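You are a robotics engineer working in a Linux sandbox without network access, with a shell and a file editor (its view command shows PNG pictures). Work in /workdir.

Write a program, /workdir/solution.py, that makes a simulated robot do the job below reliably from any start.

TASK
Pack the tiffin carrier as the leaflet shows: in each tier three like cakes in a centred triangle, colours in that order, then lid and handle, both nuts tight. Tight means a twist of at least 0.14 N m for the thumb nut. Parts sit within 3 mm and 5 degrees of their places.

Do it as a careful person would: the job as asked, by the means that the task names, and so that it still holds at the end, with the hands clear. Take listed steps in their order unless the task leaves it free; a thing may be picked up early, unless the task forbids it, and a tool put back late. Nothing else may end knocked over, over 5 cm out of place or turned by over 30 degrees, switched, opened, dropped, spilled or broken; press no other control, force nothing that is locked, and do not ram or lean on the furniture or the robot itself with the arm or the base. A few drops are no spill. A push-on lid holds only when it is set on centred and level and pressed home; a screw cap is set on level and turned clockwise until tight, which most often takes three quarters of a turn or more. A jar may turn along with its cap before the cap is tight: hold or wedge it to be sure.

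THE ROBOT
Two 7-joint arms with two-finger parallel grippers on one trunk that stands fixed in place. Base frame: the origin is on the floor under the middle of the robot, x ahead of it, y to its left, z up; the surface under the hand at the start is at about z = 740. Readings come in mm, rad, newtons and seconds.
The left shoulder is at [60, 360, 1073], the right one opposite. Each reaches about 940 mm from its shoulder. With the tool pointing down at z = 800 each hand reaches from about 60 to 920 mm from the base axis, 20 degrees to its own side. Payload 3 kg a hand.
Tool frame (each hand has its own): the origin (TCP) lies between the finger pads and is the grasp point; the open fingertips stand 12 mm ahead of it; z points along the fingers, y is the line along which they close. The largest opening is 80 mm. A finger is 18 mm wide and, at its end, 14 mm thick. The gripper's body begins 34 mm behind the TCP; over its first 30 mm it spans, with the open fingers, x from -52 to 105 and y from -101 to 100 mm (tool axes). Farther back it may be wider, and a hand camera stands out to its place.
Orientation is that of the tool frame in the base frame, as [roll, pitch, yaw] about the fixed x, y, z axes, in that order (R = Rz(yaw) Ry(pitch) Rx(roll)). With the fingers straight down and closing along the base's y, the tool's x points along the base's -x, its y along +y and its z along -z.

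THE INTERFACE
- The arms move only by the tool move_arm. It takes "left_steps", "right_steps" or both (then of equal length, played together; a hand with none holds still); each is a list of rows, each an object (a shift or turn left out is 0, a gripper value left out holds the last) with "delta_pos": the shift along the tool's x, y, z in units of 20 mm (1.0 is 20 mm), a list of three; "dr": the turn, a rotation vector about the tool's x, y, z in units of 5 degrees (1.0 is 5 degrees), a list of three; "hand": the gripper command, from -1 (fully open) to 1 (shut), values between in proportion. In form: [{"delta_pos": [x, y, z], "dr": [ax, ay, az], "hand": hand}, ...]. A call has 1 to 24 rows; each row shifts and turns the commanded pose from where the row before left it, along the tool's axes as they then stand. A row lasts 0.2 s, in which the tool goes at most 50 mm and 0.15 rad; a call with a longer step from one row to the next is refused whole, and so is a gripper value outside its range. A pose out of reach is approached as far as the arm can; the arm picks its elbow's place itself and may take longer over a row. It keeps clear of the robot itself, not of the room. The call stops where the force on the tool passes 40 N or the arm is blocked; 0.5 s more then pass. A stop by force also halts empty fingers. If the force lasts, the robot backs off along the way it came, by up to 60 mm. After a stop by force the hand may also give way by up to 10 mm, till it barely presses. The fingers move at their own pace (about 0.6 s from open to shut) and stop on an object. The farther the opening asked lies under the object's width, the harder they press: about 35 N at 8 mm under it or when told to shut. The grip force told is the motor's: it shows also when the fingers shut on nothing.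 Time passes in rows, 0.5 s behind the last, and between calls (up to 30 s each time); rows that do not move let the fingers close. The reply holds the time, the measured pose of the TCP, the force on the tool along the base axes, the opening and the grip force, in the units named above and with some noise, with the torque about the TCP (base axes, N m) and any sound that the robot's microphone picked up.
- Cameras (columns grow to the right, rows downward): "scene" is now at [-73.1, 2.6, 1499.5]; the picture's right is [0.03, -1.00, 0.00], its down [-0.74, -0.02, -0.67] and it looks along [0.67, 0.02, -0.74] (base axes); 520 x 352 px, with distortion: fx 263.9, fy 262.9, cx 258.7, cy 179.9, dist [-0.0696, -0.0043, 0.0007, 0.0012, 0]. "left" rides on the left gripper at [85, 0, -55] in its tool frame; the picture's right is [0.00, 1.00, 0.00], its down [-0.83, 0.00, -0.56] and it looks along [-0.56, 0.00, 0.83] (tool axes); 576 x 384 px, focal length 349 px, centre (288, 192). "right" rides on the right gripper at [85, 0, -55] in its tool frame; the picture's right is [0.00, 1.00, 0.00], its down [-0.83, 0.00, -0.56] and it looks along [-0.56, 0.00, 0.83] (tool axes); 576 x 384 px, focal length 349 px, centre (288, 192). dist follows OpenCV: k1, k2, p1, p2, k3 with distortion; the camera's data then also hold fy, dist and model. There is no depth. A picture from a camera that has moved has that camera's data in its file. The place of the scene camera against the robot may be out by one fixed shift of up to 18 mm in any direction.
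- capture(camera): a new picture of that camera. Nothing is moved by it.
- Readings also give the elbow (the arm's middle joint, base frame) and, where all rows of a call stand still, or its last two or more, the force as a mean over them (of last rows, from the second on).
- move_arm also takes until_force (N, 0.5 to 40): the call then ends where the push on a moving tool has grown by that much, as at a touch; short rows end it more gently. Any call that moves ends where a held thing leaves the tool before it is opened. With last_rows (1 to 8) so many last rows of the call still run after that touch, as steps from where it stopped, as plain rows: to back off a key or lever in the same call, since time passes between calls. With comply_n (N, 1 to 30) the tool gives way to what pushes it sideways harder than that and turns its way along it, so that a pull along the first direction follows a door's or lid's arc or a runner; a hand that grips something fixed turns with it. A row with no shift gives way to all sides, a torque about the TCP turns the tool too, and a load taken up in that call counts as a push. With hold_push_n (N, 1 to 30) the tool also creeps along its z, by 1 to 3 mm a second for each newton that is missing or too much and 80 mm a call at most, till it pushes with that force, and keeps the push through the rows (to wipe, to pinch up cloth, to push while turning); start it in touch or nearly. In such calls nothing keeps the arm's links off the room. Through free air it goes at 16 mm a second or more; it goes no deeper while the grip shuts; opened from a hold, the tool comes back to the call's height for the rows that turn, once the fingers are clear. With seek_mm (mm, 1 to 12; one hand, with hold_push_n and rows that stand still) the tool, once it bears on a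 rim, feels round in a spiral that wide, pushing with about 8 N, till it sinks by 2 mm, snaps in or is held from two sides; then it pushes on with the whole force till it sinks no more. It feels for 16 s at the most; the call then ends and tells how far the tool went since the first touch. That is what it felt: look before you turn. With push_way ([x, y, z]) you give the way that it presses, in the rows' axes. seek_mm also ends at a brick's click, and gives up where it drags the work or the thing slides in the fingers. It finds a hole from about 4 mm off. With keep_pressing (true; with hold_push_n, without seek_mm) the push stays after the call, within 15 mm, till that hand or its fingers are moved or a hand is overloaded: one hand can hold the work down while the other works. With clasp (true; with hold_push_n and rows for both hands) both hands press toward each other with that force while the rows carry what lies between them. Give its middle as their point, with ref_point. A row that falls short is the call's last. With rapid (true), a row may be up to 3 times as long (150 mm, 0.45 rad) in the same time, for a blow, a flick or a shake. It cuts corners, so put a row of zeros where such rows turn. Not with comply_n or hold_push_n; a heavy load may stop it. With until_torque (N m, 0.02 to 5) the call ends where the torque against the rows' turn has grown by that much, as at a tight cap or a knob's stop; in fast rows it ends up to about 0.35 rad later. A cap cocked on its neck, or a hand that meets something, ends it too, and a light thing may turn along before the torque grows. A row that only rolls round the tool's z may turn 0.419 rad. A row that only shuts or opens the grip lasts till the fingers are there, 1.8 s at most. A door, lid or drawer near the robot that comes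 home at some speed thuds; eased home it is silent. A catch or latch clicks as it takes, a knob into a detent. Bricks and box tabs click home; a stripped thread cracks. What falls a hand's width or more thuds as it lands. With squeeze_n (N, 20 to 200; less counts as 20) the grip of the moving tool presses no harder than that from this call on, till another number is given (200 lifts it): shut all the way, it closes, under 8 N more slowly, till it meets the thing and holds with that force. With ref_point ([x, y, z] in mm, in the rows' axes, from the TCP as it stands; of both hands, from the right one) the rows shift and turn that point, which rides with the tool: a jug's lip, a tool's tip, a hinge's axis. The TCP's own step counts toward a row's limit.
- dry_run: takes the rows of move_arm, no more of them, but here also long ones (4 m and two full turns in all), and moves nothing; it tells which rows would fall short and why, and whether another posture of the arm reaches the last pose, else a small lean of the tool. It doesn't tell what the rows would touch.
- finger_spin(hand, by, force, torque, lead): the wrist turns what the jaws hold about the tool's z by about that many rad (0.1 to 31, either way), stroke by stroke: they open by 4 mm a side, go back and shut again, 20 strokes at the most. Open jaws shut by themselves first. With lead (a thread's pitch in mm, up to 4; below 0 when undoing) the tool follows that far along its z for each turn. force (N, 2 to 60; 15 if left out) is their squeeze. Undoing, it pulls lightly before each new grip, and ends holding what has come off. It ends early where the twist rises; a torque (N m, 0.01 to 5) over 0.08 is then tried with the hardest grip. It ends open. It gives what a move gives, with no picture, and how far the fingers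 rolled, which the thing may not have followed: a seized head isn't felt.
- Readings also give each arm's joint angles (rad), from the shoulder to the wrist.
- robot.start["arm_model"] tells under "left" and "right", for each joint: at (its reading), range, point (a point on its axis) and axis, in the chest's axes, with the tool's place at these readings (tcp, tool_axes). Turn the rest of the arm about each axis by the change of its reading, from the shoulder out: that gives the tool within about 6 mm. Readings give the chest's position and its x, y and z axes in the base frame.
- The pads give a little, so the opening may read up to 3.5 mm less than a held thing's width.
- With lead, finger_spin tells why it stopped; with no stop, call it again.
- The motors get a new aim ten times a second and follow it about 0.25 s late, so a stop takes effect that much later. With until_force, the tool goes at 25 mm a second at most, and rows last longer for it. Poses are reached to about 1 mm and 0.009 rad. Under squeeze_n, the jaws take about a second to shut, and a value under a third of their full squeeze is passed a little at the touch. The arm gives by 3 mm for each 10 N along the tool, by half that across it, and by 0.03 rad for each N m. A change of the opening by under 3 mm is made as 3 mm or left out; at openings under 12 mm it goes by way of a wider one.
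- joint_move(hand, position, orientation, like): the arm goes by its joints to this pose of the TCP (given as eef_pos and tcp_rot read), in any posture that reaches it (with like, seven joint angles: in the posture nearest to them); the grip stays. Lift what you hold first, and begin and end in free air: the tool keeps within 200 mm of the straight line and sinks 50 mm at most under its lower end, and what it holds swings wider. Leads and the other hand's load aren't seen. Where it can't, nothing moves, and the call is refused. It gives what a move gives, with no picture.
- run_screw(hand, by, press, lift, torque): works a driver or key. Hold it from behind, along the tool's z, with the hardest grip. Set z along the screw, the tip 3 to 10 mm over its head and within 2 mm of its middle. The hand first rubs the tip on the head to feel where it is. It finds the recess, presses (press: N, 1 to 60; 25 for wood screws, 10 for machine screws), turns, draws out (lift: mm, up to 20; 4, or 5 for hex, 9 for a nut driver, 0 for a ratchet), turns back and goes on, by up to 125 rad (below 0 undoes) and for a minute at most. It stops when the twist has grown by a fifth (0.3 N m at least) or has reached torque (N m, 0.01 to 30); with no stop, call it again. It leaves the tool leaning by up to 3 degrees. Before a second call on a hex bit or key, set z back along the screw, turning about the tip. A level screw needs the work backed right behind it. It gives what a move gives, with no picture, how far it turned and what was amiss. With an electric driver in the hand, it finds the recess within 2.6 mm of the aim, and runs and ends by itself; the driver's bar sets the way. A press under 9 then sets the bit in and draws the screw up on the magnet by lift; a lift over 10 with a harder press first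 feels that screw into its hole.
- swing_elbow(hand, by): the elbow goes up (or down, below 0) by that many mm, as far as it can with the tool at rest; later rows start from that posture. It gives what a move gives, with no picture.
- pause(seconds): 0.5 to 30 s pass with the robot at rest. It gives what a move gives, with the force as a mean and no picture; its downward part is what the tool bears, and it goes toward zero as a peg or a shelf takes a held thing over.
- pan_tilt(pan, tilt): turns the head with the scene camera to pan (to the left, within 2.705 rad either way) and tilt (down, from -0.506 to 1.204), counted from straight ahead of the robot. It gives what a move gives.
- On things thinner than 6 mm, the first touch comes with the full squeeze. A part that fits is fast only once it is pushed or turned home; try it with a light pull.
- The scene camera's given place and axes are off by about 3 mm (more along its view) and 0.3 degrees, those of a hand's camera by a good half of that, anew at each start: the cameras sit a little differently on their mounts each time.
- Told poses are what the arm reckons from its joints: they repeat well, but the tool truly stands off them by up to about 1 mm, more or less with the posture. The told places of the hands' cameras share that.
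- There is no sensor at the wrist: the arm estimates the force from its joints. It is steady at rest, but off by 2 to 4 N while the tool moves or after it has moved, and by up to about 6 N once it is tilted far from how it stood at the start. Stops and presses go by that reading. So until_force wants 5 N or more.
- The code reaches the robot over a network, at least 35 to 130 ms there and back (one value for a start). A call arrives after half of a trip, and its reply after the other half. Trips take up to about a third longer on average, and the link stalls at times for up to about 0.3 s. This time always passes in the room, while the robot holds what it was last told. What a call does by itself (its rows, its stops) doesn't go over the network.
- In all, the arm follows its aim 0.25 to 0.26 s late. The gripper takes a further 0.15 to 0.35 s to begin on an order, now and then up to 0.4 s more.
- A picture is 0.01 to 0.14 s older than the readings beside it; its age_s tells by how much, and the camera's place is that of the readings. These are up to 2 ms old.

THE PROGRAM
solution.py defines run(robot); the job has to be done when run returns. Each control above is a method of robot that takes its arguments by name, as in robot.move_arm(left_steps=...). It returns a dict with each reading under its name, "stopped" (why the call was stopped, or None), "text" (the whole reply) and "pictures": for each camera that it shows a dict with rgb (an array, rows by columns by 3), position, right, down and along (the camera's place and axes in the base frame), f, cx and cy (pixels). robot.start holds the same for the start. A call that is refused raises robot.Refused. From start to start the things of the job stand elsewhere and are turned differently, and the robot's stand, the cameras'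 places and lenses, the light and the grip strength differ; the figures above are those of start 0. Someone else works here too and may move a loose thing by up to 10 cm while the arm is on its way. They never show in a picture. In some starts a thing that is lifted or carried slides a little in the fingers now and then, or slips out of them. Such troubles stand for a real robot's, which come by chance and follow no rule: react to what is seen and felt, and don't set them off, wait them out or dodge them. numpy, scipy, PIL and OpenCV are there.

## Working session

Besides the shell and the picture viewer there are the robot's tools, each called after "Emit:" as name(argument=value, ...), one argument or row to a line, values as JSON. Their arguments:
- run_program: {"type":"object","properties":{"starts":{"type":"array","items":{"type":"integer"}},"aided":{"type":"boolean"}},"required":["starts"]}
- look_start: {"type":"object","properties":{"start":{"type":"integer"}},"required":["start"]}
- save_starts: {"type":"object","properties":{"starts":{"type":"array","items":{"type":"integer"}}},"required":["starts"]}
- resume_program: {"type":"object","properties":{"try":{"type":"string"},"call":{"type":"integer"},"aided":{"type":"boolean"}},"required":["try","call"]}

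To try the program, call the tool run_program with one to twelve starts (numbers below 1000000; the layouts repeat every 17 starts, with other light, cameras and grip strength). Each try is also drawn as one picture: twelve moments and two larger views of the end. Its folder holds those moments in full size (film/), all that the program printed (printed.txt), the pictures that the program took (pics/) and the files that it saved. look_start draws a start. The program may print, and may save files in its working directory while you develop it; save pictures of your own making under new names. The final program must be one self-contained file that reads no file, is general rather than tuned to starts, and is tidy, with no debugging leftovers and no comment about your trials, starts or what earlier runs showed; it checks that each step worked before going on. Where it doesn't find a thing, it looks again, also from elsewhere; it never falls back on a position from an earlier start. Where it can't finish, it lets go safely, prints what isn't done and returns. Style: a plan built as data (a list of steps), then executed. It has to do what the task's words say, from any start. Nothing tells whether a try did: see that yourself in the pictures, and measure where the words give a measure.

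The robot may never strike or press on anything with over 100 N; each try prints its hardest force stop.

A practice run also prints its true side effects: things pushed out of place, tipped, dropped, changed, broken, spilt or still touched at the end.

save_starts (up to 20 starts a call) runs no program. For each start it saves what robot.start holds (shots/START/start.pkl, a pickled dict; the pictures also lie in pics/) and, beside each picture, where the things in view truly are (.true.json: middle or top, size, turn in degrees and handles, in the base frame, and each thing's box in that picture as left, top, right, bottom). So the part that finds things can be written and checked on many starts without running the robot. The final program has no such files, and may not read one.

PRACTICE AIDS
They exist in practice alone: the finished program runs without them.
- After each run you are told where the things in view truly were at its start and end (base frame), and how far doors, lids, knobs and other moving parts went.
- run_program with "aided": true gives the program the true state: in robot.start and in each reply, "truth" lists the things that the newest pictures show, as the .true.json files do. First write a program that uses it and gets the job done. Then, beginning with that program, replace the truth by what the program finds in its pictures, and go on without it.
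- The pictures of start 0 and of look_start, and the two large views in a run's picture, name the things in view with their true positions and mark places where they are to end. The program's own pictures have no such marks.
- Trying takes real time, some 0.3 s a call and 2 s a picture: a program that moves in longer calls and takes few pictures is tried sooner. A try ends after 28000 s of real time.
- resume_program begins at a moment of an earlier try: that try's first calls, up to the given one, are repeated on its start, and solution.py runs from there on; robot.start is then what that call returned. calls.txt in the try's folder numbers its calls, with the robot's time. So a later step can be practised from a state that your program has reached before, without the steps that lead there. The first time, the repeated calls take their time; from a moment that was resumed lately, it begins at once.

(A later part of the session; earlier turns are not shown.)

```bash
cd /workdir && cat dev/p3_fit.py dev/p4_arm.py
```

```text
# ---------------------------------------------------------------- measuring in pictures

TABLE_COLOUR = vec(122, 88, 65)


def colour_balance(view):
    """Gains that give the table, the commonest reddish thing in the space before the robot, its usual brown."""
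    spots = np.array([(x, y, TABLE) for x in range(500, 850, 6) for y in range(-520, 560, 6)])
    colours = view.sample(view.rgb, view.project(spots))[view.shows(spots)] + 1
    colours = colours[colours[:, 0] > colours[:, 1]]
    if len(colours) < 100:
        return vec(1, 1, 1)
    tones = np.log(np.c_[colours[:, ::2] / colours[:, 1:2], np.cbrt(colours[:, 1])])
    commonest = tones[cKDTree(tones).query_ball_point(tones, 0.1, return_length=True).argmax()]
    return TABLE_COLOUR / np.median(colours[norm(tones - commonest) < 0.15], 0)


class View:
    """A hand camera's picture; `mount` corrects the camera's told place on the hand."""

    def __init__(self, picture, tool, gap, mount, balance):
        self.tool, self.gap = tool, gap
        self.focus, self.centre = picture['f'], vec(picture['cx'], picture['cy']) - 0.5
        told = np.eye(4)
        told[:3] = np.c_[picture['right'], picture['down'], picture['along'], picture['position']]
        self.camera = tool @ nudged(inverse(tool) @ told, mount)
        # An overexposed channel is taken to be the brightest one, and may be brighter still.
        levels, self.overexposed = np.float32(picture['rgb'] * balance), picture['rgb'] > 250
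        self.rgb = cv2.GaussianBlur(np.where(self.overexposed, levels.max(2, keepdims=True), levels), (0, 0), 0.7)
        self.open = self.beside_fingers()

    def beside_fingers(self):
        mask = np.ones(self.rgb.shape[:2], np.uint8)
        for centre, half, _ in finger_shape(self.gap):
            corners = centre + (half + 1.2) * np.array(list(itertools.product((-1, 1), repeat=3)))
            pixels = self.project(carried(self.tool, corners))
            cv2.fillConvexPoly(mask, cv2.convexHull(pixels.round().astype(np.int32)), 0)
        mask[:3] = mask[-3:] = mask[:, :3] = mask[:, -3:] = 0
        return mask

    @property
    def eye(self):
        return self.camera[:3, 3]

    def steepness(self):
        """A weight for each pixel: high where it looks straight down, zero behind the fingers."""
        rows, columns = np.indices(self.open.shape)
        rays = np.dstack([columns - self.centre[0], rows - self.centre[1], np.full(rows.shape, self.focus)])
        return np.float32(self.open * np.maximum(-unit(rays) @ self.camera[2, :3], 0) ** 6)

    def chroma(self):
        rgb = self.rgb + 4
        return np.dstack([np.log(rgb[..., ::2] / rgb[..., 1:2]), rgb[..., 1]])

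    def colour_mask(self, colour):
        (low, high), doubt = COLOURS[colour], np.float32(0.15) * self.overexposed
        return ((self.chroma + doubt[..., [0, 2, 1]] >= low) & (self.chroma - doubt[..., 1:2] <= high)).all(2)

    def project(self, points):
        local = (points - self.eye) @ self.camera[:3, :3]
        return local[..., :2] / np.maximum(local[..., 2:], 1.0) * self.focus + self.centre

    def sample(self, image, pixels):
        flat = pixels.reshape(-1, 2).astype(np.float32)
        grid = np.resize(flat, (len(flat) // 512 + 1, 512, 2))
        values = cv2.remap(image, grid, None, cv2.INTER_LINEAR)
        return values.reshape(-1, *image.shape[2:])[:len(flat)].reshape(*pixels.shape[:-1], *image.shape[2:])

    def shows(self, points, screens=()):
        """Which points lie in the picture, behind neither the fingers nor the screening things."""
        pixels = self.project(points)
        shown = ((pixels > 3) & (pixels < vec(*self.open.shape[::-1]) - 4)).all(1)
        shapes = [(thing.kind.shape, thing.pose, 0.5 + 3 * thing.kind.roughness) for thing in screens]
        for shape, where, shrink in [(finger_shape(self.gap), self.tool, -0.8), *shapes]:
            local = inverse(where)
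            shown[shown] = ~hidden_by(shape, carried(local, points[shown]), carried(local, self.eye), shrink)
        return shown

    def edges_of(self, thing, screens=()):
        """The thing's edge points that this view can show, in its own frame, with tangents and tints."""
        edges = thing.kind.edges(carried(inverse(thing.pose), self.eye))
        points, tangents = (np.vstack([edge[k] for edge in edges]) for k in (0, 1))
        tints = np.vstack([np.tile(edge.tint, (len(edge.points), 1)) for edge in edges])
        shown = self.shows(carried(thing.pose, points), screens)
        return points[shown], tangents[shown], tints[shown]

    def normals(self, points, tangents):
        along = unit(self.project(points + 0.1 * tangents) - self.project(points))
        return np.stack([-along[..., 1], along[..., 0]], -1)

    def contrast(self, pixels, normals, tints, blur=0.0):
        """How much the colour steps across edges at these pixels."""
        image = cv2.GaussianBlur(self.rgb, (0, 0), blur) if blur > 0.75 else self.rgb
        across = max(0.75, 1.5 * blur) * normals
        step = self.sample(image, pixels - across) - self.sample(image, pixels + across)
        return np.where(tints.any(-1), (step * tints).sum(-1), norm(step))

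    def find_edges(self, points, tangents, tints, reach, blur=0.0):
        """For each model point the best edge within `reach` pixels: place, normal and trust."""
        pixels, normals = self.project(points), self.normals(points, tangents)
        offsets = np.arange(-reach - 0.5, reach + 0.6, 0.5)
        probes = pixels + offsets[:, None, None] * normals
        aside = normals[:, ::-1] * (1, -1)
        strength = self.contrast(np.array([probes - aside, probes, probes + aside]), normals, tints, blur).mean(0)
        before, middle, after = strength[:-2], strength[1:-1], strength[2:]
        merit = ((middle >= before) & (middle > after) & (middle > 5)) * np.sqrt(np.abs(middle))
        merit *= np.exp(-0.7 * (offsets[1:-1, None] / reach) ** 2)
        best = merit.argmax(0), np.arange(len(points))
        before, middle, after = before[best], middle[best], after[best]
        offset = offsets[1:-1][best[0]] + 0.25 * (after - before) / np.maximum(2 * middle - before - after, 1e-6)
        trust = (merit[best] > 0) * np.clip(middle / 25, 0, 1)
        return pixels + np.clip(offset, -reach, reach)[:, None] * normals, normals, trust


def span(limit, step):
    count = math.ceil(limit / step)
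    return np.arange(-count, count + 1) * step


def edge_scores(thing, twists, views, screens, blur=0.0):
    """How well the thing's edges stand out in the views when it is moved by each of the twists."""
    turns = (Rotation.from_rotvec(twists[:, 3:]).as_matrix() @ thing.pose[:3, :3]).transpose(0, 2, 1)
    scores = np.zeros(len(twists))
    for view in views:
        points, tangents, tints = view.edges_of(thing, {thing, *screens})
        if len(points):
            world = points @ turns + (thing.place + twists[:, :3])[:, None]
            pixels = view.project(world)
            contrast = view.contrast(pixels, view.normals(world, tangents @ turns), tints, blur)
            scores += (np.clip(contrast, -10, 30) * view.sample(view.open, pixels)).sum(1)
    return scores


def search(thing, views, screens=(), side=0.0, yaw=0.0, pivot=None):
    """Moves a standing thing, within these limits, to where its edges stand out best."""
    step = max(side / 10, 1.5 * min(norm(thing.place - view.eye) / view.focus for view in views))
    ranges = span(side, step), span(side, step), span(math.radians(yaw), step / thing.kind.radius)
    twists = np.array([(x, y, 0, 0, 0, turn) for x, y, turn in itertools.product(*ranges)])
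    if pivot is not None:
        twists[:, :3] += Rotation.from_rotvec(twists[:, 3:]).apply(thing.place - pivot) + pivot - thing.place
    thing.pose = nudged(thing.pose, twists[edge_scores(thing, twists, views, screens).argmax()])


def common_shift(things, view, screens, side):
    """The shift over the table, up to `side`, that makes the edges of all these things stand out best."""
    twists = np.array([(x, y, 0, 0, 0, 0) for x, y in itertools.product(span(side, side / 10), repeat=2)])
    return twists[sum(edge_scores(thing, twists, [view], screens) for thing in things).argmax(), :3]


def search_in_hand(thing, view, play):
    """Moves a held thing to where its edges stand out best, by random trials from coarse to fine.

    `play` is how far it may have slid along the tool's three axes and turned about them.
    """
    chance, axes, lever = np.random.default_rng(0), view.tool[:3, :3], thing.place - place_of(view.tool)
    freedom = np.r_[play[:3], np.radians(play[3:])]
    slides = chance.uniform(-1, 1, (1500, 6)) * freedom
    for blur in (6, 4, 2.5, 1.5):
        turns = slides[:, 3:] @ axes.T
        twists = np.c_[slides[:, :3] @ axes.T + Rotation.from_rotvec(turns).apply(lever) - lever, turns]
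        best = np.argsort(-edge_scores(thing, twists, [view], (), blur))[:20]
        variations = chance.normal(0, blur / 40, (600, 6)) * freedom
        slides = np.vstack([slides[best], np.repeat(slides[best], 30, 0) + variations])
    thing.pose = nudged(thing.pose, twists[best[0]])


def fit(freedom, views, screens=(), reaches=(4, 3, 2, 1.5, 1.5), view_spread=0.1, mount_spread=1e-3, drifts=()):
    """Fits things' edges to the views by robust least squares.

    `freedom` gives for each thing how far it may be off: sideways, in height, in tilt and in yaw.
    Each view may shift on its own by about view_spread, and all together on the hand by about
    mount_spread; the twist of that common shift is returned. `drifts` are first guesses of the views' shifts.
    """
    things = list(freedom)
    camera_spread = np.r_[1, 1, 1, np.radians([0.12] * 3)]
    spread = np.concatenate([np.r_[side, side, height, np.radians([tilt, tilt, yaw if thing.kind.period else 1e-3])]
                             for thing, (side, height, tilt, yaw) in freedom.items()]
                            + [camera_spread * view_spread] * len(views) + [camera_spread * mount_spread])
    total, cameras = np.zeros(len(spread)), [view.camera for view in views]
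    for view, own, drift in zip(views, total.reshape(-1, 6)[len(things):], drifts):
        view.camera, own[:3] = shifted(view.camera, drift), drift
    for round_number, reach in enumerate(reaches):
        if round_number in (0, 2):
            models = [(t, v, *view.edges_of(thing, {*things, *screens}))
                      for t, thing in enumerate(things) for v, view in enumerate(views)]
        matches = []
        for t, v, points, tangents, tints in models:
            if len(points):
                thing, view = things[t], views[v]
                world = carried(thing.pose, points)
                slack = (thing.kind.roughness + 0.1) * view.focus / np.median(norm(world - view.eye))
                found = view.find_edges(world, tangents @ thing.pose[:3, :3].T, tints, reach + 2 * slack, slack)
                matches.append((t, v, points, slack, *found))
        for _ in range(3):
            matrix, pull = np.diag(spread ** -2.0), -total / spread ** 2
            hits, counts = np.zeros((2, len(things)))
            for t, v, points, slack, targets, normals, trust in matches:
                view, world = views[v], carried(things[t].pose, points)
                pixels = view.project(world)
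                miss = ((targets - pixels) * normals).sum(1)
                slope = np.c_[normals * view.focus, -((pixels - view.centre) * normals).sum(1)]
                slope = slope / ((world - view.eye) @ view.camera[:3, 2])[:, None] @ view.camera[:3, :3].T
                lever = np.cross(world - view.eye, slope)
                rows = np.zeros((len(world), len(spread) // 6, 6))
                rows[:, t] = np.c_[slope, np.cross(world - things[t].place, slope)]
                rows[:, len(things) + v] = -np.c_[slope, lever]
                rows[:, -1] = -np.c_[slope @ view.tool[:3, :3], lever @ view.tool[:3, :3]]
                rows = rows.reshape(len(world), -1)
                weight = trust / (1 + (miss / (0.3 * reach + 2 * slack)) ** 2) ** 2 / (1 + slack ** 2)
                matrix += rows.T @ (rows * weight[:, None])
                pull += rows.T @ (weight * miss)
                hits[t] += ((np.abs(miss) < 1 + 1.5 * slack) & (trust > 0.3)).sum()
                counts[t] += len(miss)
            step = np.linalg.solve(matrix, pull)
            total += step
            twists = step.reshape(-1, 6)
            for thing, twist, hit, count in zip(things, twists, hits, counts):
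                thing.pose, thing.support, thing.seen = nudged(thing.pose, twist), hit / max(count, 1), int(hit)
            for view, twist in zip(views, twists[len(things):]):
                view.camera = nudged(view.camera, twist + (twists[-1].reshape(2, 3) @ view.tool[:3, :3].T).ravel())
    for view, camera in zip(views, cameras):
        view.fitted = view.camera  # DEV
        view.camera = camera
    return total[-6:]


class Chart:
    """Views laid over one another on a level grid, to find things by their colours."""

    CELL = 2.0

    def __init__(self, views, low, high):
        self.views, self.low = views, vec(*low[:2])
        self.size = tuple(int(cells) for cells in (vec(*high[:2]) - self.low) / self.CELL)
        self.layers = {}

    def layer(self, colour, height):
        """For each cell at that height, the share of the views that show the colour there."""
        if (colour, height) not in self.layers:
            sums = np.zeros((*self.size[::-1], 2), np.float32)
            for view in self.views:
                plane = np.c_[self.CELL * np.eye(3)[:, :2], vec(*self.low, height) - view.eye]
                lens = np.array([[view.focus, 0, view.centre[0]], [0, view.focus, view.centre[1]], [0, 0, 1]])
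                image = np.dstack([view.colour_mask(colour) * view.steepness, view.steepness])
                sums += cv2.warpPerspective(image, lens @ view.camera[:3, :3].T @ plane, self.size,
                                            flags=cv2.INTER_LINEAR | cv2.WARP_INVERSE_MAP)
            self.layers[colour, height] = sums[..., 0] / (sums[..., 1] + 1e-4)
        return self.layers[colour, height]

    def likeness(self, kind, yaw, level):
        steps = span(self.CELL * int(kind.radius / self.CELL + 12), self.CELL)
        score = 1.0
        for colour, solid, share in kind.patches:
            grid = np.stack([*np.meshgrid(steps, steps), np.full((len(steps),) * 2, solid.centre[2])], -1)
            kernel = np.float32(distance_to([solid], carried(pose(yaw=-yaw), grid)) <= 0)
            shown = cv2.filter2D(self.layer(colour, level + solid.centre[2]), -1, kernel / kernel.sum(),
                                 borderType=cv2.BORDER_CONSTANT)
            score = score * (np.minimum(shown / share, 1) if share else 1 - shown)
        return score

    def find(self, kind, level=TABLE):
        """Yields likely things of a kind, the likeliest first."""
        scores = np.array([self.likeness(kind, yaw, level) for yaw in kind.yaws])
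        best = scores.max(0)
        while best.max() > 0.35:
            row, column = np.unravel_index(best.argmax(), best.shape)
            thing = Thing(kind, pose((*(self.low + self.CELL * vec(column, row)), level),
                                     kind.yaws[scores[:, row, column].argmax()]))
            thing.likeness = best.max()  # DEV
            yield thing
            cv2.circle(best, (int(column), int(row)), int(1.4 * kind.radius / self.CELL), 0, -1)


# ---------------------------------------------------------------- the arms

CAMERA_PLACE, CAMERA_AXIS = vec(85, 0, -55), unit(vec(-85, 0, 125))
UPPER_ARM, FOREARM, FULL_STRETCH, WRIST_RANGE, ELBOW_KINK = 326.6, 392.8, 713.0, 152.0, math.radians(12)
ELBOW_UP = [0.0, -0.25, 0.0, 2.2, 0.0, 1.2, 0.0]
LOAD_ALARM, TOUCH = 'held thing left', 'force on the tool'


class Trouble(Exception):
    """Something went otherwise than planned."""


def viewing_pose(target, distance, heading, lean):
    """The tool pose from which the hand's camera looks straight at the target."""
    tool = tool_pose((0, 0, 0), heading, lean)
    return shifted(tool, target - carried(tool, CAMERA_PLACE + distance * CAMERA_AXIS))


class Arm:
    """One arm with its gripper and camera; both arms share the latest readings."""

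    def __init__(self, robot, side, readings):
        self.robot, self.side, self.readings = robot, side, readings
        self.sign = 1 if side == 'left' else -1
        self.shoulder = vec(*readings['chest position']) + (60, 360 * self.sign, 0)
        self.mount, self.load, self.hold = np.zeros(6), None, None
        self.balance = colour_balance(View(readings['pictures'][side], self.pose, self.gap, self.mount, 1.0))

    def reading(self, name):
        return np.array(self.readings[f'{self.side}_{name}'], float)

    @property
    def pose(self):
        return pose(self.reading('eef_pos'), *np.degrees(self.reading('tcp_rot'))[::-1])

    @property
    def place(self):
        return self.reading('eef_pos')

    @property
    def gap(self):
        return float(self.reading('finger_gap'))

    @property
    def holding(self):
        """Whether the readings show something between the fingers."""
        return self.gap > 1.2 and self.reading('grip_force') > 0.5

    @property
    def wound_up(self):
        """Whether the upper arm has crept round its own axis, which in the end drives the shoulder to its stop."""
        return abs(self.reading('joint angles')[2]) > 0.7

    def bearing_to(self, place):
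        return bearing(place - self.shoulder)

    def wrist_turn(self, tool):
        """How far the wrist is turned from the middle of its range."""
        return wrap(heading_of(tool) - self.bearing_to(place_of(tool)) + 45 * self.sign)

    def wrist(self, tool, forearm=None):
        """The wrist's centre for a forearm that points this way; by default as near the shoulder as it can be."""
        flange, axes = carried(tool, (0, 0, -207)), tool[:3, :3]
        outward = bearing((flange - self.shoulder) @ axes)
        swerve = 0 if forearm is None else np.clip(wrap(bearing(forearm @ axes) - outward, 180), -35, 35)
        return flange - 88 * axes @ toward(outward + swerve)

    def forearms(self, tool):
        """The ways that the forearm may point, as the arm swings its elbow to either side of upright."""
        wrist = self.wrist(tool)
        stretch, outward = norm(wrist - self.shoulder), unit(wrist - self.shoulder)
        dip = math.acos(min(1.0, (stretch ** 2 + FOREARM ** 2 - UPPER_ARM ** 2) / (2 * stretch * FOREARM))) + ELBOW_KINK
        upward = unit(UP - outward[2] * outward)
        sideways = np.cross(outward, upward)
        return [math.cos(dip) * outward - math.sin(dip) * unit(upward + swing * sideways) for swing in (-0.8, 0, 0.8)]

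    def forearm_clearance(self, tool, cloud):
        """The least distance from the points to the forearm, whose joint stands out on the inner side."""
        least, wrist = np.inf, self.wrist(tool)
        tall = cloud[(cloud[:, 2] > max(TABLE + 10, wrist[2] - 110 - tilt_of(tool))) & (cloud[:, 0] < wrist[0] + 200)]
        for along in self.forearms(tool) if len(tall) else ():
            inward = self.sign * unit(np.cross(tool[:3, 2], along))
            local = (tall - self.wrist(tool, along)) @ np.c_[along, inward, np.cross(along, inward)]
            least = min(least, norm(local - np.clip(local, (-FOREARM, 0, 0), (0, 100, 0))).min())
        return least - 59 - 0.08 * tilt_of(tool)

    def ease(self, tool):
        """The margin by which the pose is within reach, in mm or degrees; below zero it is not."""
        stretch = norm(self.wrist(tool) - self.shoulder)
        return min(FULL_STRETCH - stretch, stretch - 230 - 4 * tilt_of(tool), WRIST_RANGE - abs(self.wrist_turn(tool)))

    def within_reach(self, tool, margin=4.0):
        """The pose, drawn back toward the shoulder if the arm would be stretched there."""
        excess = norm(self.wrist(tool) - self.shoulder) + margin - FULL_STRETCH
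        return shifted(tool, -1.2 * max(0, excess) * toward(self.bearing_to(place_of(tool))))

    def path(self, start, end, stride):
        """Poses from start to end in a straight line, the wrist turning the way that its range allows."""
        turn = self.wrist_turn(end) - self.wrist_turn(start)
        turn += self.bearing_to(place_of(end)) - self.bearing_to(place_of(start))
        swing = vec(*(place_of(end) - place_of(start)), 0, 0, math.radians(turn))
        tip = twist_between(np.eye(4), inverse(nudged(start, swing)) @ end)
        angle = math.degrees(norm(swing[3:]) + norm(tip[3:]))
        count = math.ceil(max(norm(swing[:3]) / stride, angle / min(7.5, 1.0 + stride / 4), 1e-3))
        shares = np.arange(1, count + 1) / count
        return [nudged(start, share * swing) @ nudged(np.eye(4), share * tip) for share in shares]

    def rows(self, target, stride):
        """The rows that lead to the target, and a row of rest."""
        poses = [self.pose, *self.path(self.pose, target, stride)]
        steps = [twist_between(np.eye(4), inverse(here) @ there) for here, there in zip(poses, poses[1:])]
        return [{'delta_pos': (s[:3] / 20).tolist(), 'dr': (np.degrees(s[3:]) / 5).tolist()} for s in steps] + [{}]

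    def call(self, control, **arguments):
        try:
            reply = getattr(self.robot, control)(**arguments)
        except self.robot.Refused as refusal:
            raise Trouble(f'{control} was refused: {refusal}') from refusal
        self.readings.update(reply)
        if self.load:
            self.load.pose = self.pose @ self.hold
        return reply

    def play(self, rows, **options):
        """Plays the rows; returns why they were cut short, or None."""
        size = math.ceil(len(rows) / math.ceil(len(rows) / 24))
        for first in range(0, len(rows), size):
            reply = self.call('move_arm', **{f'{self.side}_steps': rows[first:first + size]}, **options)
            warnings = (key for key in reply if 'out of reach' in key or 'leant on' in key)
            reason = reply['stopped'] or next(warnings, None)
            if reason:
                return reason
        return None

    def follow(self, target, stride, **options):
        """Goes straight toward the target; returns the touch that ended the move, or None."""
        for _ in range(4):
            reason = self.play(self.rows(target, stride), **options)
            false_alarm = reason and LOAD_ALARM in reason and (self.holding or not self.load or self.load.kind in CAKES)
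            if not false_alarm:
                break
        if reason and not ('until_force' in options and TOUCH in reason):
            raise Trouble(f'the {self.side} arm stopped short: {reason}')
        return reason

    def move(self, target, stride=40.0):
        for _ in range(2):
            self.follow(target, stride)
            if norm(self.place - place_of(target)) < 6:
                return
        raise Trouble(f'the {self.side} arm did not arrive')

    def settle(self, target, within=0.5):
        """Trims the pose until it is as near the target as the motors' steps allow."""
        for _ in range(5):
            error = twist_between(self.pose, target)
            if norm(error[:2]) < within and abs(error[2]) < 1 and math.degrees(norm(error[3:])) < 0.75 * within:
                return
            self.move(target, stride=8)

    def press(self, target, force, stride=3.0):
        """Goes slowly toward the target; returns whether a touch ended the move."""
        return self.follow(target, stride, until_force=force) is not None

    def unwind(self):
        self.call('joint_move', hand=self.side, position=self.place.tolist(),
                  orientation=self.reading('tcp_rot').tolist(), like=ELBOW_UP)

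    def set_gap(self, gap):
        reason = self.play([{'hand': float(np.clip(1 - gap / 40, -1, 1))}, {}])
        if reason and LOAD_ALARM not in reason:
            raise Trouble(f'the {self.side} fingers stopped: {reason}')
        if reason:
            self.await_fingers(gap)

    def await_fingers(self, gap):
        """Waits until the fingers rest, at that opening or on something."""
        for _ in range(10):
            before = self.gap
            self.call('pause', seconds=0.6)
            if abs(self.gap - before) < 0.4 and -1.5 < self.gap - gap < (np.inf if self.holding else 1.5):
                return

    def pinch(self, gap):
        """Closes on something soft until it is held lightly and steadily, a little tighter at each try.

        The jaws press hard if they meet a thing well short of the opening asked. So they come up
        to it with their shortest stroke, of 3 mm, which they make when asked for little over 2.
        """
        for opening in np.arange(gap, gap - 4, -0.8):
            self.set_gap(opening + 9)
            self.set_gap(opening + 2.7)
            self.play([{'hand': 1 - (self.gap - 2.2) / 40}, {}])
            felt = []
            for _ in range(3):
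                self.call('pause', seconds=0.6)
                felt.append((self.gap, self.reading('grip_force')))
            gaps, forces = np.transpose(felt)
            if np.ptp(gaps) < 0.4 and 0.6 < forces.mean() < 4:
                return

    def take_up(self, thing):
        """Notes how the thing now sits in the hand."""
        self.load, self.hold = thing, inverse(self.pose) @ thing.pose

    def look(self):
        picture = self.robot.capture(camera=self.side)['pictures'][self.side]
        return View(picture, self.pose, self.gap, self.mount, self.balance)
```

```bash
cd /workdir && cat dev/p5_room.py dev/p8_plan.py
```

```text
# ---------------------------------------------------------------- knowing the room

# How far a thing may be off in a fit: sideways, in height, in tilt and in yaw.
STANDING, CAKE_FREE = (5, 0.5, 0.1, 5), (5, 2, 0.1, 1)
SURVEY = {'left': (450, 170), 'right': (-360, -80)}


def refine(thing, views, screens):
    """Fits a thing that is known to within a few mm; returns whether the views bear it out."""
    views = [view for view in views if view.shows(thing.skin[::20]).mean() > 0.3]
    views = sorted(views, key=lambda view: norm(view.eye - thing.place))[:3]
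    if not views:
        return False
    search(thing, views[:1], screens, side=6)
    turned_any_way = thing.kind.period and len(thing.kind.yaws) == 1
    trials = [Thing(thing.kind, thing.pose @ pose(yaw=turn)) for turn in ((0, 60, 120) if turned_any_way else (0,))]
    for trial in trials:
        if thing.kind.period:
            search(trial, views, screens, yaw=32 if turned_any_way else 4)
            search(trial, views[:1], screens, side=2, yaw=4)
        fit({trial: STANDING}, views, screens, view_spread=1.0 if len(views) > 1 else 0.1)
    best = max(trials, key=lambda trial: trial.support)
    thing.pose, thing.support, thing.seen = best.pose, best.support, best.seen
    return thing.confirmed


def sighting(thing, view, screens, side=5.0):
    """A copy of the thing, fitted to one view."""
    found = Thing(thing.kind, thing.pose)
    search(found, [view], screens, side=side, yaw=2 * bool(thing.kind.period))
    fit({found: STANDING}, [view], screens)
    return found


class Room:
    """The things on the table as last seen, and the moves and looks that keep clear of them."""

    def __init__(self, robot):
        readings = dict(robot.start)
        self.arms = [Arm(robot, side, readings) for side in ('left', 'right')]
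        self.things, self.packed, self.table_top = [], [], None

    def one(self, kind):
        for thing in self.things:
            if thing.kind is kind:
                return thing
        raise Trouble(f'the {kind.name} has not been found')

    def loose(self, kind):
        return [thing for thing in self.things if thing.kind is kind and thing not in self.packed]

    def packed_of(self, kind):
        return [thing for thing in self.packed if thing.kind is kind]

    def others(self, *ignored):
        return [thing for thing in self.things if thing not in ignored]

    def cloud(self, *ignored):
        return np.vstack([thing.skin for thing in self.others(*ignored)] + [np.empty((0, 3))])

    def inside_table(self, place):
        """How far the place lies from the table's edge."""
        return cv2.pointPolygonTest(self.table_top, (float(place[0]), float(place[1])), True)

    def off_tray(self, place):
        """How far the place lies outside the tray's edge."""
        trays = [thing for thing in self.things if thing.kind is TRAY]
        column = [box(*((-half, half) for half in TRAY.shape[0].half[:2]), (-1000, 1000))]
        return min((distance_to(column, carried(inverse(tray.pose), place)) for tray in trays), default=np.inf)

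    def on_tray_edge(self, thing):
        """Whether a cake may stand askew, partly on the tray and partly on the table."""
        return thing.kind in CAKES and -4 < self.off_tray(thing.place) < 22 and thing.place[2] < TABLE + 12

    def ground(self, thing):
        """Sets the height of a cake or a loose part to that of what it stands on."""
        if thing in self.packed and thing.kind not in CAKES:
            return
        level = TABLE + TRAY_TOP * np.clip((22 - self.off_tray(thing.place)) / 26, 0, 1) * (thing.kind in (*CAKES, NUT))
        for tier in self.packed:
            if tier.kind in TIERS and thing.kind in CAKES and level_distance(tier.place, thing.place) < 60:
                level = tier.place[2] + TIER_FLOOR
        thing.pose[2, 3] = level

    @staticmethod
    def clearance(arm, tool, gap, cloud, enough=25.0):
        """The least distance from the hand and forearm to the points, counted up to `enough`."""
        near = carried(inverse(tool), cloud)
        (x, y, z), beyond = np.abs(near.T) - enough, near[:, 2] - enough
        by_fingers = (x < 11) & (y < gap / 2 + 27) & (beyond < 12)
        by_body = (x < 110) & (y < 110) & (beyond < -34)
        near = near[(by_fingers | by_body) & (z < 260)]
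        least = distance_to(hand_shape(gap), near).min(initial=enough) if len(near) else enough
        return min(least, arm.forearm_clearance(tool, cloud))

    def travel(self, arm, target):
        """Up, across and down to the target, no higher than it takes to clear everything."""
        cloud = self.cloud(arm.load)

        def free(tool):
            if arm.load:
                near = carried(inverse(tool @ arm.hold), cloud)
                near = near[norm(near) < arm.load.kind.radius + 60]
                if distance_to(arm.load.kind.shape, near).min(initial=np.inf) < 12:
                    return False
            return self.clearance(arm, tool, arm.gap, cloud) > 15

        lowest = min(arm.place[2], target[2, 3])
        if level_distance(arm.place, place_of(target)) > 40:
            hanging = arm.place[2] - arm.load.skin[:, 2].min() if arm.load else 12
            lowest = max(lowest, TABLE + TIER_RIM + 10 + hanging)
        for height in np.arange(lowest, max(lowest, 1080) + 1, 15):
            start, end = (arm.within_reach(raised(tool, max(0, height - tool[2, 3]))) for tool in (arm.pose, target))
            if all(free(tool) for tool in [end, start, *arm.path(start, end, 25)]):
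                break
        corners = [start, end, target]
        way = arm.path(start, end, 25)
        if min(arm.ease(tool) for tool in way) < min(3, arm.ease(start), arm.ease(end)):
            corners[1:1] = [arm.within_reach(tool, 25) for tool in way[len(way) // 4::len(way) // 4 + 1]]
        for corner in corners:
            if norm(twist_between(arm.pose, corner) * (1, 1, 1, 100, 100, 100)) > 2.5:
                arm.move(corner, stride=25 if arm.load else 40)

    def park(self, arm):
        rest = tool_pose((450, 520 * arm.sign, 1110))
        if norm(arm.place - place_of(rest)) > 20:
            self.travel(arm, rest)
        if arm.wound_up:
            arm.unwind()

    def make_way_for(self, arm):
        self.park(next(other for other in self.arms if other is not arm))

    def nearest_arm(self, place):
        return min(self.arms, key=lambda arm: norm(place - arm.shoulder))

    def look_at(self, arm, target, distance, aside=0.0, lean=-10.0):
        """A view of the target from about that distance and direction, counted from the arm's own side."""
        if arm.wound_up:
            self.park(arm)
        cloud = self.cloud(arm.load)
        changes = itertools.product((0, 40, 80, 140), span(90, 15), span(40, 8))
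        for farther, turn, tip in sorted(changes, key=lambda c: 0.4 * c[0] + 0.5 * abs(c[1]) + abs(c[2])):
            tool = viewing_pose(target, distance + farther, arm.bearing_to(target) + aside + turn, lean + tip)
            if abs(lean + tip) < 36 and arm.ease(tool) > 18 and tool[2, 3] > TABLE + 70:
                if self.clearance(arm, tool, 80, cloud) > 20:
                    self.make_way_for(arm)
                    self.travel(arm, tool)
                    if arm.gap < 70 and not arm.load:
                        arm.set_gap(80)
                    return arm.look()
        raise Trouble(f'the {arm.side} hand has no place to look from')

    def recognise(self, kind, chart, known, level=TABLE):
        """Yields the things of a kind that the chart shows apart from the known ones."""
        def plausible(thing):
            behind = any(thing.place[0] > other.place[0] + 60 for other in known if other.kind is LEAFLET)
            taken = any(other.distance(thing.place + 8 * UP) < 4 for other in known if other.kind is not TRAY)
            return not behind and not taken and self.inside_table(thing.place) > -20

        if not kind.edges:
            yield from chart.find(kind)
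            return
        for thing in itertools.islice(filter(plausible, chart.find(kind, level)), STOCK.get(kind, 1) + 3):
            if level == TABLE:
                self.ground(thing)
            height = thing.place[2]
            if refine(thing, chart.views, known):
                thing.pose[2, 3] = height
                yield thing

    def survey(self, shift=(0, 0, 0)):
        """Looks over the whole table and notes all the things that are not packed yet."""
        views = []
        for arm in self.arms:
            self.make_way_for(arm)
            arm.set_gap(80)
            outer, inner = SURVEY[arm.side]
            for x, y, lean in ((470, outer, -18), (700, outer, -8), (680, inner, -8), (470, inner, -18)):
                self.travel(arm, tool_pose(vec(x, y, 1105) + shift, 0, lean))
                views.append(arm.look())
        self.read_survey(views)

    def read_survey(self, views):
        chart = Chart(views, (260, -800), (1200, 840))
        bare = cv2.erode(np.uint8(chart.layer('table', TABLE) > 0.5), np.ones((5, 5)))
        contour = max(cv2.findContours(bare, cv2.RETR_EXTERNAL, cv2.CHAIN_APPROX_SIMPLE)[0], key=cv2.contourArea)
        self.table_top = np.float32(chart.low + chart.CELL * cv2.convexHull(contour))
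        self.things = list(self.packed)
        for kind, count in STOCK.items():
            found = self.recognise(kind, chart, self.things)
            if kind in FALLEN:
                found = itertools.chain(found, self.recognise(FALLEN[kind], chart, self.things))
            for thing in itertools.islice(found, count - len(self.packed_of(kind))):
                self.things.append(thing)

    def missing(self):
        found = Counter(thing.kind.name for thing in self.things)
        return [kind.name for kind, count in STOCK.items() if found[kind.name] < count]

    def locate(self, arm, thing):
        """Finds a loose thing anew, near where it was last seen; returns the view that shows it."""
        close = 190 + 1.2 * thing.kind.radius
        level = thing.place[2] if thing in self.packed else TABLE
        for distance, aside, lean in ((close, 30, -26), (380, 0, -10), (380, -70, -10)):
            view = self.look_at(arm, thing.place + 10 * UP, distance, aside * arm.sign, lean)
            chart = Chart([view], thing.place - 230, thing.place + 230)
            found = list(self.recognise(thing.kind, chart, self.others(thing), level))
            if found:
                where = min(found, key=lambda other: norm(other.place - thing.place)).pose
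                reversed_ends = abs(wrap(yaw_of(where) - yaw_of(thing.pose))) > 90
                thing.pose = where @ pose(yaw=thing.kind.period * reversed_ends)
                return view
        raise Trouble(f'the {thing.kind.name} is not where it was')

    def find_moved(self, view, *ignored):
        """Looks for the loose things that this view should show plainly and does not; returns them."""
        moved = [thing for thing in self.others(*self.packed, *ignored) if thing.kind.edges
                 and view.shows(thing.skin[::10], self.others(thing)).mean() > 0.85
                 and not sighting(thing, view, self.others(thing), side=7).confirmed]
        for thing in moved:
            LOG('moved?', self.arms[0], thing)  # DEV
            self.locate(self.nearest_arm(thing.place), thing)
        return moved


# ---------------------------------------------------------------- the plan

Step = namedtuple('Step', 'name action arguments', defaults=[()])
# The seat abreast of the rods comes first: between two neighbours the hand could hardly get at it.
TRIANGLE = [26 * toward(angle) + TIER_FLOOR * UP for angle in (90, 210, 330)]
TRIES = 10

PLAN = [
    Step('find the parts', Packer.find_parts),
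    Step('gauge the hand cameras', Packer.gauge_cameras),
    Step('stand the frame within reach', Packer.ready_frame),
    Step('green tier onto the rods', Packer.fill, (GREEN_TIER, FRAME, [DISH_FLOOR * UP])),
    Step('three red cakes', Packer.fill, (ANG_KU, GREEN_TIER, TRIANGLE)),
    Step('pink tier onto the rods', Packer.fill, (PINK_TIER, FRAME, [(DISH_FLOOR + TIER_PITCH) * UP])),
    Step('three green cakes', Packer.fill, (PANDAN, PINK_TIER, TRIANGLE)),
    Step('cream tier onto the rods', Packer.fill, (CREAM_TIER, FRAME, [(DISH_FLOOR + 2 * TIER_PITCH) * UP])),
    Step('three yellow cakes', Packer.fill, (APAM, CREAM_TIER, TRIANGLE)),
    Step('lid', Packer.fill, (LID, CREAM_TIER, [TIER_PITCH * UP])),
    Step('handle', Packer.fill, (HANDLE, FRAME, [HANDLE_SEAT * UP])),
    Step('first thumb nut', Packer.fasten, (HOLES[0],)),
    Step('second thumb nut', Packer.fasten, (HOLES[1],)),
]
LAST_STEP = Step('hands clear', Packer.withdraw)


def carry_out(packer, step):
    """Does a step, taking stock afresh after each setback; returns whether it got done."""
    TAG[0] = step.name  # DEV
    for setbacks in range(TRIES):
        try:
            if setbacks:
                packer.recover()
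            step.action(packer, *step.arguments)
            return True
        except Trouble as trouble:
            print(f'{step.name}: {trouble}')
            note('TROUBLE', packer.arms[0].readings['time'], trouble)  # DEV
    return False


def run(robot):
    packer = Packer(robot)
    ROOM.append(packer)  # DEV
    undone = list(itertools.dropwhile(functools.partial(carry_out, packer), PLAN))
    if not carry_out(packer, LAST_STEP):
        undone.append(LAST_STEP)
    print('Not done: ' + ', '.join(step.name for step in undone) if undone else 'The carrier is packed.')
```

```bash
cd /workdir && sed -n 1,260p dev/p6_hands.py
```

```text
# ---------------------------------------------------------------- taking and setting down

class Grip(namedtuple('Grip', 'opened shut held released fine rough play')):
    """How a kind of thing is gripped.

    The openings: to come down with, to ask for, the least and most to expect, and to let go with.
    The grasps, as tool poses in the thing's own frame: fine ones to pack it, rough ones only to fetch it.
    The play: how far the thing may slide and turn in the fingers, along and about the tool's axes.
    """

    @property
    def grasps(self):
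        return self.fine + self.rough


Stance = namedtuple('Stance', 'cost tool')
Transfer = namedtuple('Transfer', 'cost arm tool gap goal')
Clearing = namedtuple('Clearing', 'cost aim blockers')
FAR_LEANS = (14, 24, -14, -24, -35, -46)
EASY_REACH, ROD_REACH, OVER_RODS, NUT_GRIP, CAKE_DROP = 740.0, 770.0, ROD_TOP + 18, 15.5, 2.0
AS_IT_LIES, NEARLY_UPRIGHT = pose(), pose(3.4 * UP, roll=-18) @ inverse(ON_ITS_SIDE)


def from_above(height, leans, heading=0.0):
    return [tool_pose((height + min(2.5, 0.1 * abs(lean))) * UP - 0.1 * lean * toward(heading), heading, lean)
            for lean in leans]


def by_the_wall(radius, height, angles, leans):
    return [tool_pose(radius * toward(side * angle) + (height + 0.1 * abs(lean)) * UP, side * (angle + 90), lean)
            for angle in angles for side in (-1, 1) for lean in leans]


def cake_grip(height):
    off_centre = [shifted(tool, (x, 0, 0)) for x in (-3, 3) for tool in from_above(height, [0])]
    fine, rough = from_above(height, (0, 7, -7)) + off_centre, from_above(height - 1.5, FAR_LEANS)
    return Grip(52, 35.4, (29, 37), 41, fine, rough, (3.5, 0, 0, 0, 0, 0))


GRIPS = {
    FRAME: Grip(24, 0, (1.2, 7), 24, by_the_wall(63, 21.4, (45, 70, 90, 110, 135), [0]),
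                by_the_wall(63, 21, (45, 70, 90, 110, 135), (14, -14)), None),
    **dict.fromkeys(TIERS, Grip(26, 0, (1.2, 7), 16, by_the_wall(62.5, 37, [63], [0]),
                                by_the_wall(62.5, 37, (45, 81, 99, 135), (0, 14, -14)), (6, 1, 8, 0, 12, 5))),
    LID: Grip(56, 0, (29, 38), 52, from_above(28.5, [0]), from_above(28.5, FAR_LEANS), (6, 0.5, 8, 0, 12, 0)),
    HANDLE: Grip(80, 0, (69, 77), 80, from_above(27, (0, 14, -14), 90), from_above(27, FAR_LEANS, 90),
                 (6, 0.5, 14, 0, 15, 0)),
    FALLEN_HANDLE: Grip(80, 0, (69, 77), 80, [tool_pose((0, 27, 17.5), 90, -46), tool_pose((0, 27, 17.5), -90, 24)],
                        [tool_pose((0, 27, 16), heading, lean) for heading in (-90, 90) for lean in (0, 14, -14, -30)],
                        None),
    NUT: Grip(44, 0, (21, 29), 33, from_above(NUT_GRIP, [0]), from_above(NUT_GRIP, FAR_LEANS), (6, 0.5, 6, 0, 12, 0)),
    ANG_KU: cake_grip(19), PANDAN: cake_grip(22), APAM: cake_grip(22),
}


def cheapest(choices):
    return min(choices, key=lambda choice: choice.cost, default=None)


class Hands(Room):
    """Chooses arms and grasps, takes things and stands them on the table."""

    def __init__(self, robot):
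        super().__init__(robot)
        self.chance, self.restlessness = np.random.default_rng(1), 0.0
        self.site, self.refusals = Thing(CARRIER, pose()), Counter()

    def whim(self):
        """A small random cost after a setback, so that the same choice is not made over and over."""
        return self.chance.uniform(0, self.restlessness)

    @staticmethod
    def reachable(arm, kind, where, grasp):
        """Yields the tool poses for a grasp, over the turns that leave a thing at `where` looking the same."""
        headroom = carried(where @ grasp, HAND_CORNERS)[:, 2].min() - TABLE
        awkward = tilt_of(grasp) / 4 + 2 * max(0, 14 - headroom) + 2 * norm(grasp[:2, 3]) * (kind in CAKES)
        height = where[2, 3] - TABLE
        rise = max(60, OVER_RODS - height) if height > TRAY_TOP + 1 else 60
        for turn in range(0, 360, kind.period or 10) if headroom > 4 else ():
            tool = where @ pose(yaw=turn) @ grasp
            ease = min(arm.ease(tool), arm.ease(raised(tool, rise)))
            if ease > 1:
                stretch = max(0, 30 - ease) / 2 + 3 * max(0, 6 - ease)
                crossing = max(0, -arm.sign * tool[1, 3]) / 50
                yield Stance(awkward + stretch + abs(arm.wrist_turn(tool)) / 30 + crossing, tool)

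    def approaches(self, thing):
        """All the arms and tool poses that could grip the thing if nothing stood around it."""
        return [(arm, stance.tool) for grasp in GRIPS[thing.kind].grasps for arm in self.arms
                for stance in self.reachable(arm, thing.kind, thing.pose, grasp)]

    def movable(self, *ignored):
        return [thing for thing in self.others(*self.packed, *ignored)
                if thing.kind in GRIPS and thing.kind is not FRAME]

    def stance(self, arm, kind, where, grasp, gap, cloud):
        """The best tool pose for a grasp that keeps clear of the points, or None."""
        choices = [Stance(cost + self.whim(), tool) for cost, tool in self.reachable(arm, kind, where, grasp)]
        cloud = np.vstack([cloud, carried(where, kind.skin[kind.skin[:, 2] > TIER_RIM + 10])])
        cloud = cloud[(level_distance(cloud, place_of(where)) < 300) | (cloud[:, 2] > TABLE + 30)]
        clear = []
        for cost, tool in sorted(choices, key=lambda choice: choice.cost):
            if not clear or cost < cheapest(clear).cost:
                room = self.clearance(arm, tool, gap, cloud, enough=12)
                if room > 1.0:
                    clear.append(Stance(cost + 2 * (12 - room), tool))
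        return cheapest(clear)

    def picks(self, thing, where, grasps, *gone):
        """Yields the ways to grip a thing that stands at `where`, with the fingers less wide if need be."""
        grip, cloud = GRIPS[thing.kind], self.cloud(thing, *gone)
        for arm, grasp in itertools.product(self.arms, grasps):
            for penalty, gap in ((0, grip.opened), (30, grip.released)):
                pick = self.stance(arm, thing.kind, where, grasp, gap, cloud)
                if pick:
                    yield Transfer(pick.cost + penalty, arm, pick.tool, gap, None)
                    break

    def transfer(self, thing, where, goals, grasps, avoid=()):
        """The best way from `where` to the first of the goals that the thing can be taken to, or None."""
        picks = sorted(self.picks(thing, where, grasps), key=lambda pick: pick.cost)
        picks = [pick for arm in self.arms for pick in [pick for pick in picks if pick.arm is arm][:8]]
        cloud = np.vstack([self.cloud(thing), *avoid])
        for goal in goals if picks else ():
            ways = []
            for pick in picks:
                grasp = inverse(where) @ pick.tool
                put = self.stance(pick.arm, thing.kind, goal, grasp, GRIPS[thing.kind].released, cloud)
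                if put:
                    ways.append(pick._replace(cost=pick.cost + put.cost, goal=put.tool @ inverse(grasp)))
            if ways:
                return cheapest(ways)
        return None

    def free_spots(self, thing, arms):
        """Yields poses on the bare table within reach of these arms, roomy and near ones first."""
        grid = np.array([(x, y, TABLE) for x in range(360, 860, 20) for y in range(-700, 701, 20)])
        reach = np.max([level_distance(grid, arm.shoulder) for arm in arms], 0)
        taken = cKDTree(np.vstack([self.cloud(thing), self.site.skin])[:, :2])
        inside = np.array([self.inside_table(spot) for spot in grid]) - min(thing.kind.radius, 65)
        strain = np.maximum(0, 220 - level_distance(grid, self.site.place)) + np.maximum(0, reach - EASY_REACH + 40)
        foot, spots = np.unique((thing.kind.skin * (1, 1, 0) / 12).round() * 12, axis=0), []
        for turn in range(0, thing.kind.period or 1, 45):
            yaw = yaw_of(thing.pose) + turn
            covered = grid[:, None] + carried(pose(yaw=yaw), foot)
            room = np.minimum(taken.query(covered[..., :2], distance_upper_bound=70)[0].min(1), inside)
            cost = level_distance(grid, thing.place) + 3 * strain - 6 * np.minimum(room, 70)
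            spots += [(cost[k], grid[k], yaw) for k in np.flatnonzero((room > 16) & (reach < EASY_REACH + 60))]
        tried = []
        for _, place, yaw in sorted(spots, key=lambda spot: spot[0]):
            if all(norm(place - other) > 35 or yaw != turned for other, turned in tried):
                tried.append((place, yaw))
                yield pose(place, yaw)

    def hover(self, way, thing, earlier_view):
        """Measures the thing once more from just above it; returns whether it is still there."""
        arm, screens = way.arm, self.others(thing)
        self.make_way_for(arm)
        self.travel(arm, raised(way.tool, 50))
        arm.set_gap(way.gap)
        view = arm.look()
        found = sighting(thing, view, screens)
        LOG('under', arm, thing, found)  # DEV
        if not found.confirmed:
            return False
        if thing.kind in CAKES and level_distance(found.place, thing.place) < 5:
            fit({found: CAKE_FREE}, [view, earlier_view], screens, view_spread=0.15)
        elif norm(found.place - thing.place) < 3:
            fit({found: STANDING}, [view, earlier_view], screens, view_spread=0.3)
        thing.pose = found.pose
        self.ground(thing)
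        return True

    def take(self, thing, plan):
        """Finds the thing and grips it by the way that plan() gives; returns that way, or None if there is none."""
        way = plan()
        for looked_before in range(5):
            arm, known = way.arm if way else self.nearest_arm(thing.place), thing.place
            view = self.locate(arm, thing)
            if self.find_moved(view, thing) or not looked_before or norm(thing.place - known) > 6:
                way = plan()
            else:
                way = way._replace(tool=shifted(way.tool, thing.place - known))
            if not way:
                return None
            grasp = inverse(thing.pose) @ way.tool
            if way.arm is arm and self.hover(way, thing, view):
                self.close_on(arm, thing, thing.pose @ grasp)
                LOG('taken', arm, thing, way.cost)  # DEV
                return way
        raise Trouble(f'the {thing.kind.name} is not under the hand')

    def close_on(self, arm, thing, tool):
        # The frame's rim is so low that the inner finger has to creep down as far as the floor of the dish.
        short = 3 if thing.kind is FRAME else 0
        arm.settle(raised(tool, 28), within=1.0)
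        if arm.press(raised(tool, short), 8):
            raise Trouble(f'the fingers met something above the {thing.kind.name}')
        arm.settle(raised(tool, short), within=0.8)
        if short:
            arm.press(raised(tool, -0.1 * tilt_of(tool)), 6, stride=1.0)
        (arm.pinch if thing.kind in CAKES else arm.set_gap)(GRIPS[thing.kind].shut)
        arm.take_up(thing)
        if thing.kind in CAKES:
            arm.hold[1, 3] = 0
        self.check_grip(arm)

    @staticmethod
    def has_load(arm):
        """Whether the load is still in the hand; a cake may press so faintly that only a picture tells."""
        least, most = GRIPS[arm.load.kind].held
        if not least < arm.gap < most:
            return False
        return arm.holding or arm.load.kind in CAKES and sighting(arm.load, arm.look(), (), side=3).confirmed

    def check_grip(self, arm):
        if not self.has_load(arm):
            raise Trouble(f'the {arm.load.kind.name} is not in the hand')

    def lift(self, arm):
        arm.move(raised(arm.pose, 25), stride=10)
        self.check_grip(arm)

    def lower(self, arm, goal):
        """Lowers the load until it rests at the goal; a cake is too soft to be pressed down, and stops just short."""
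        tool = goal @ inverse(arm.hold)
        if arm.load.kind in CAKES:
            arm.settle(raised(tool, CAKE_DROP + 6))
            arm.settle(raised(tool, CAKE_DROP))
        elif not arm.press(raised(tool, 8), 10, stride=5):
            arm.settle(raised(tool, 8))
            arm.press(raised(tool, -8), 6, stride=1.5)

    @staticmethod
    def let_go(arm):
        released, arm.load = GRIPS[arm.load.kind].released, None
        arm.set_gap(released)
        arm.move(raised(arm.pose, 45), stride=12)

    def clear_way(self, thing, lanes):
        """If other loose things keep the hands from the thing, sets the fewest of them aside.

        `lanes` holds, for each thing that waits its turn, a measure of how well points keep out of the way to it.
        """
        near = self.movable(thing, *lanes)
        fixed, best = self.cloud(thing, *near), Clearing(np.inf, None, [])
        for arm, tool in self.approaches(thing):
            lane = functools.partial(self.clearance, arm, tool, GRIPS[thing.kind].opened)
            if best.cost and lane(fixed) > 3:
                blockers = [other for other in near if lane(other.skin) < 4]
                cost = sum(other.kind.radius + 100 * self.refusals[other.kind] + 10 * self.whim() for other in blockers)
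                best = cheapest([best, Clearing(cost and cost + 5 * max(0, 12 - arm.ease(tool)), lane, blockers)])
        for other in sorted(best.blockers, key=lambda other: other.place[0]):
            if best.aim(other.skin) < 4:
                self.set_aside(other, {**lanes, thing: best.aim})

    def set_aside(self, thing, lanes, suits=None, attitude=AS_IT_LIES):
        """Stands the thing on a free spot that suits the purpose, where the carrier will not hem it in."""
```

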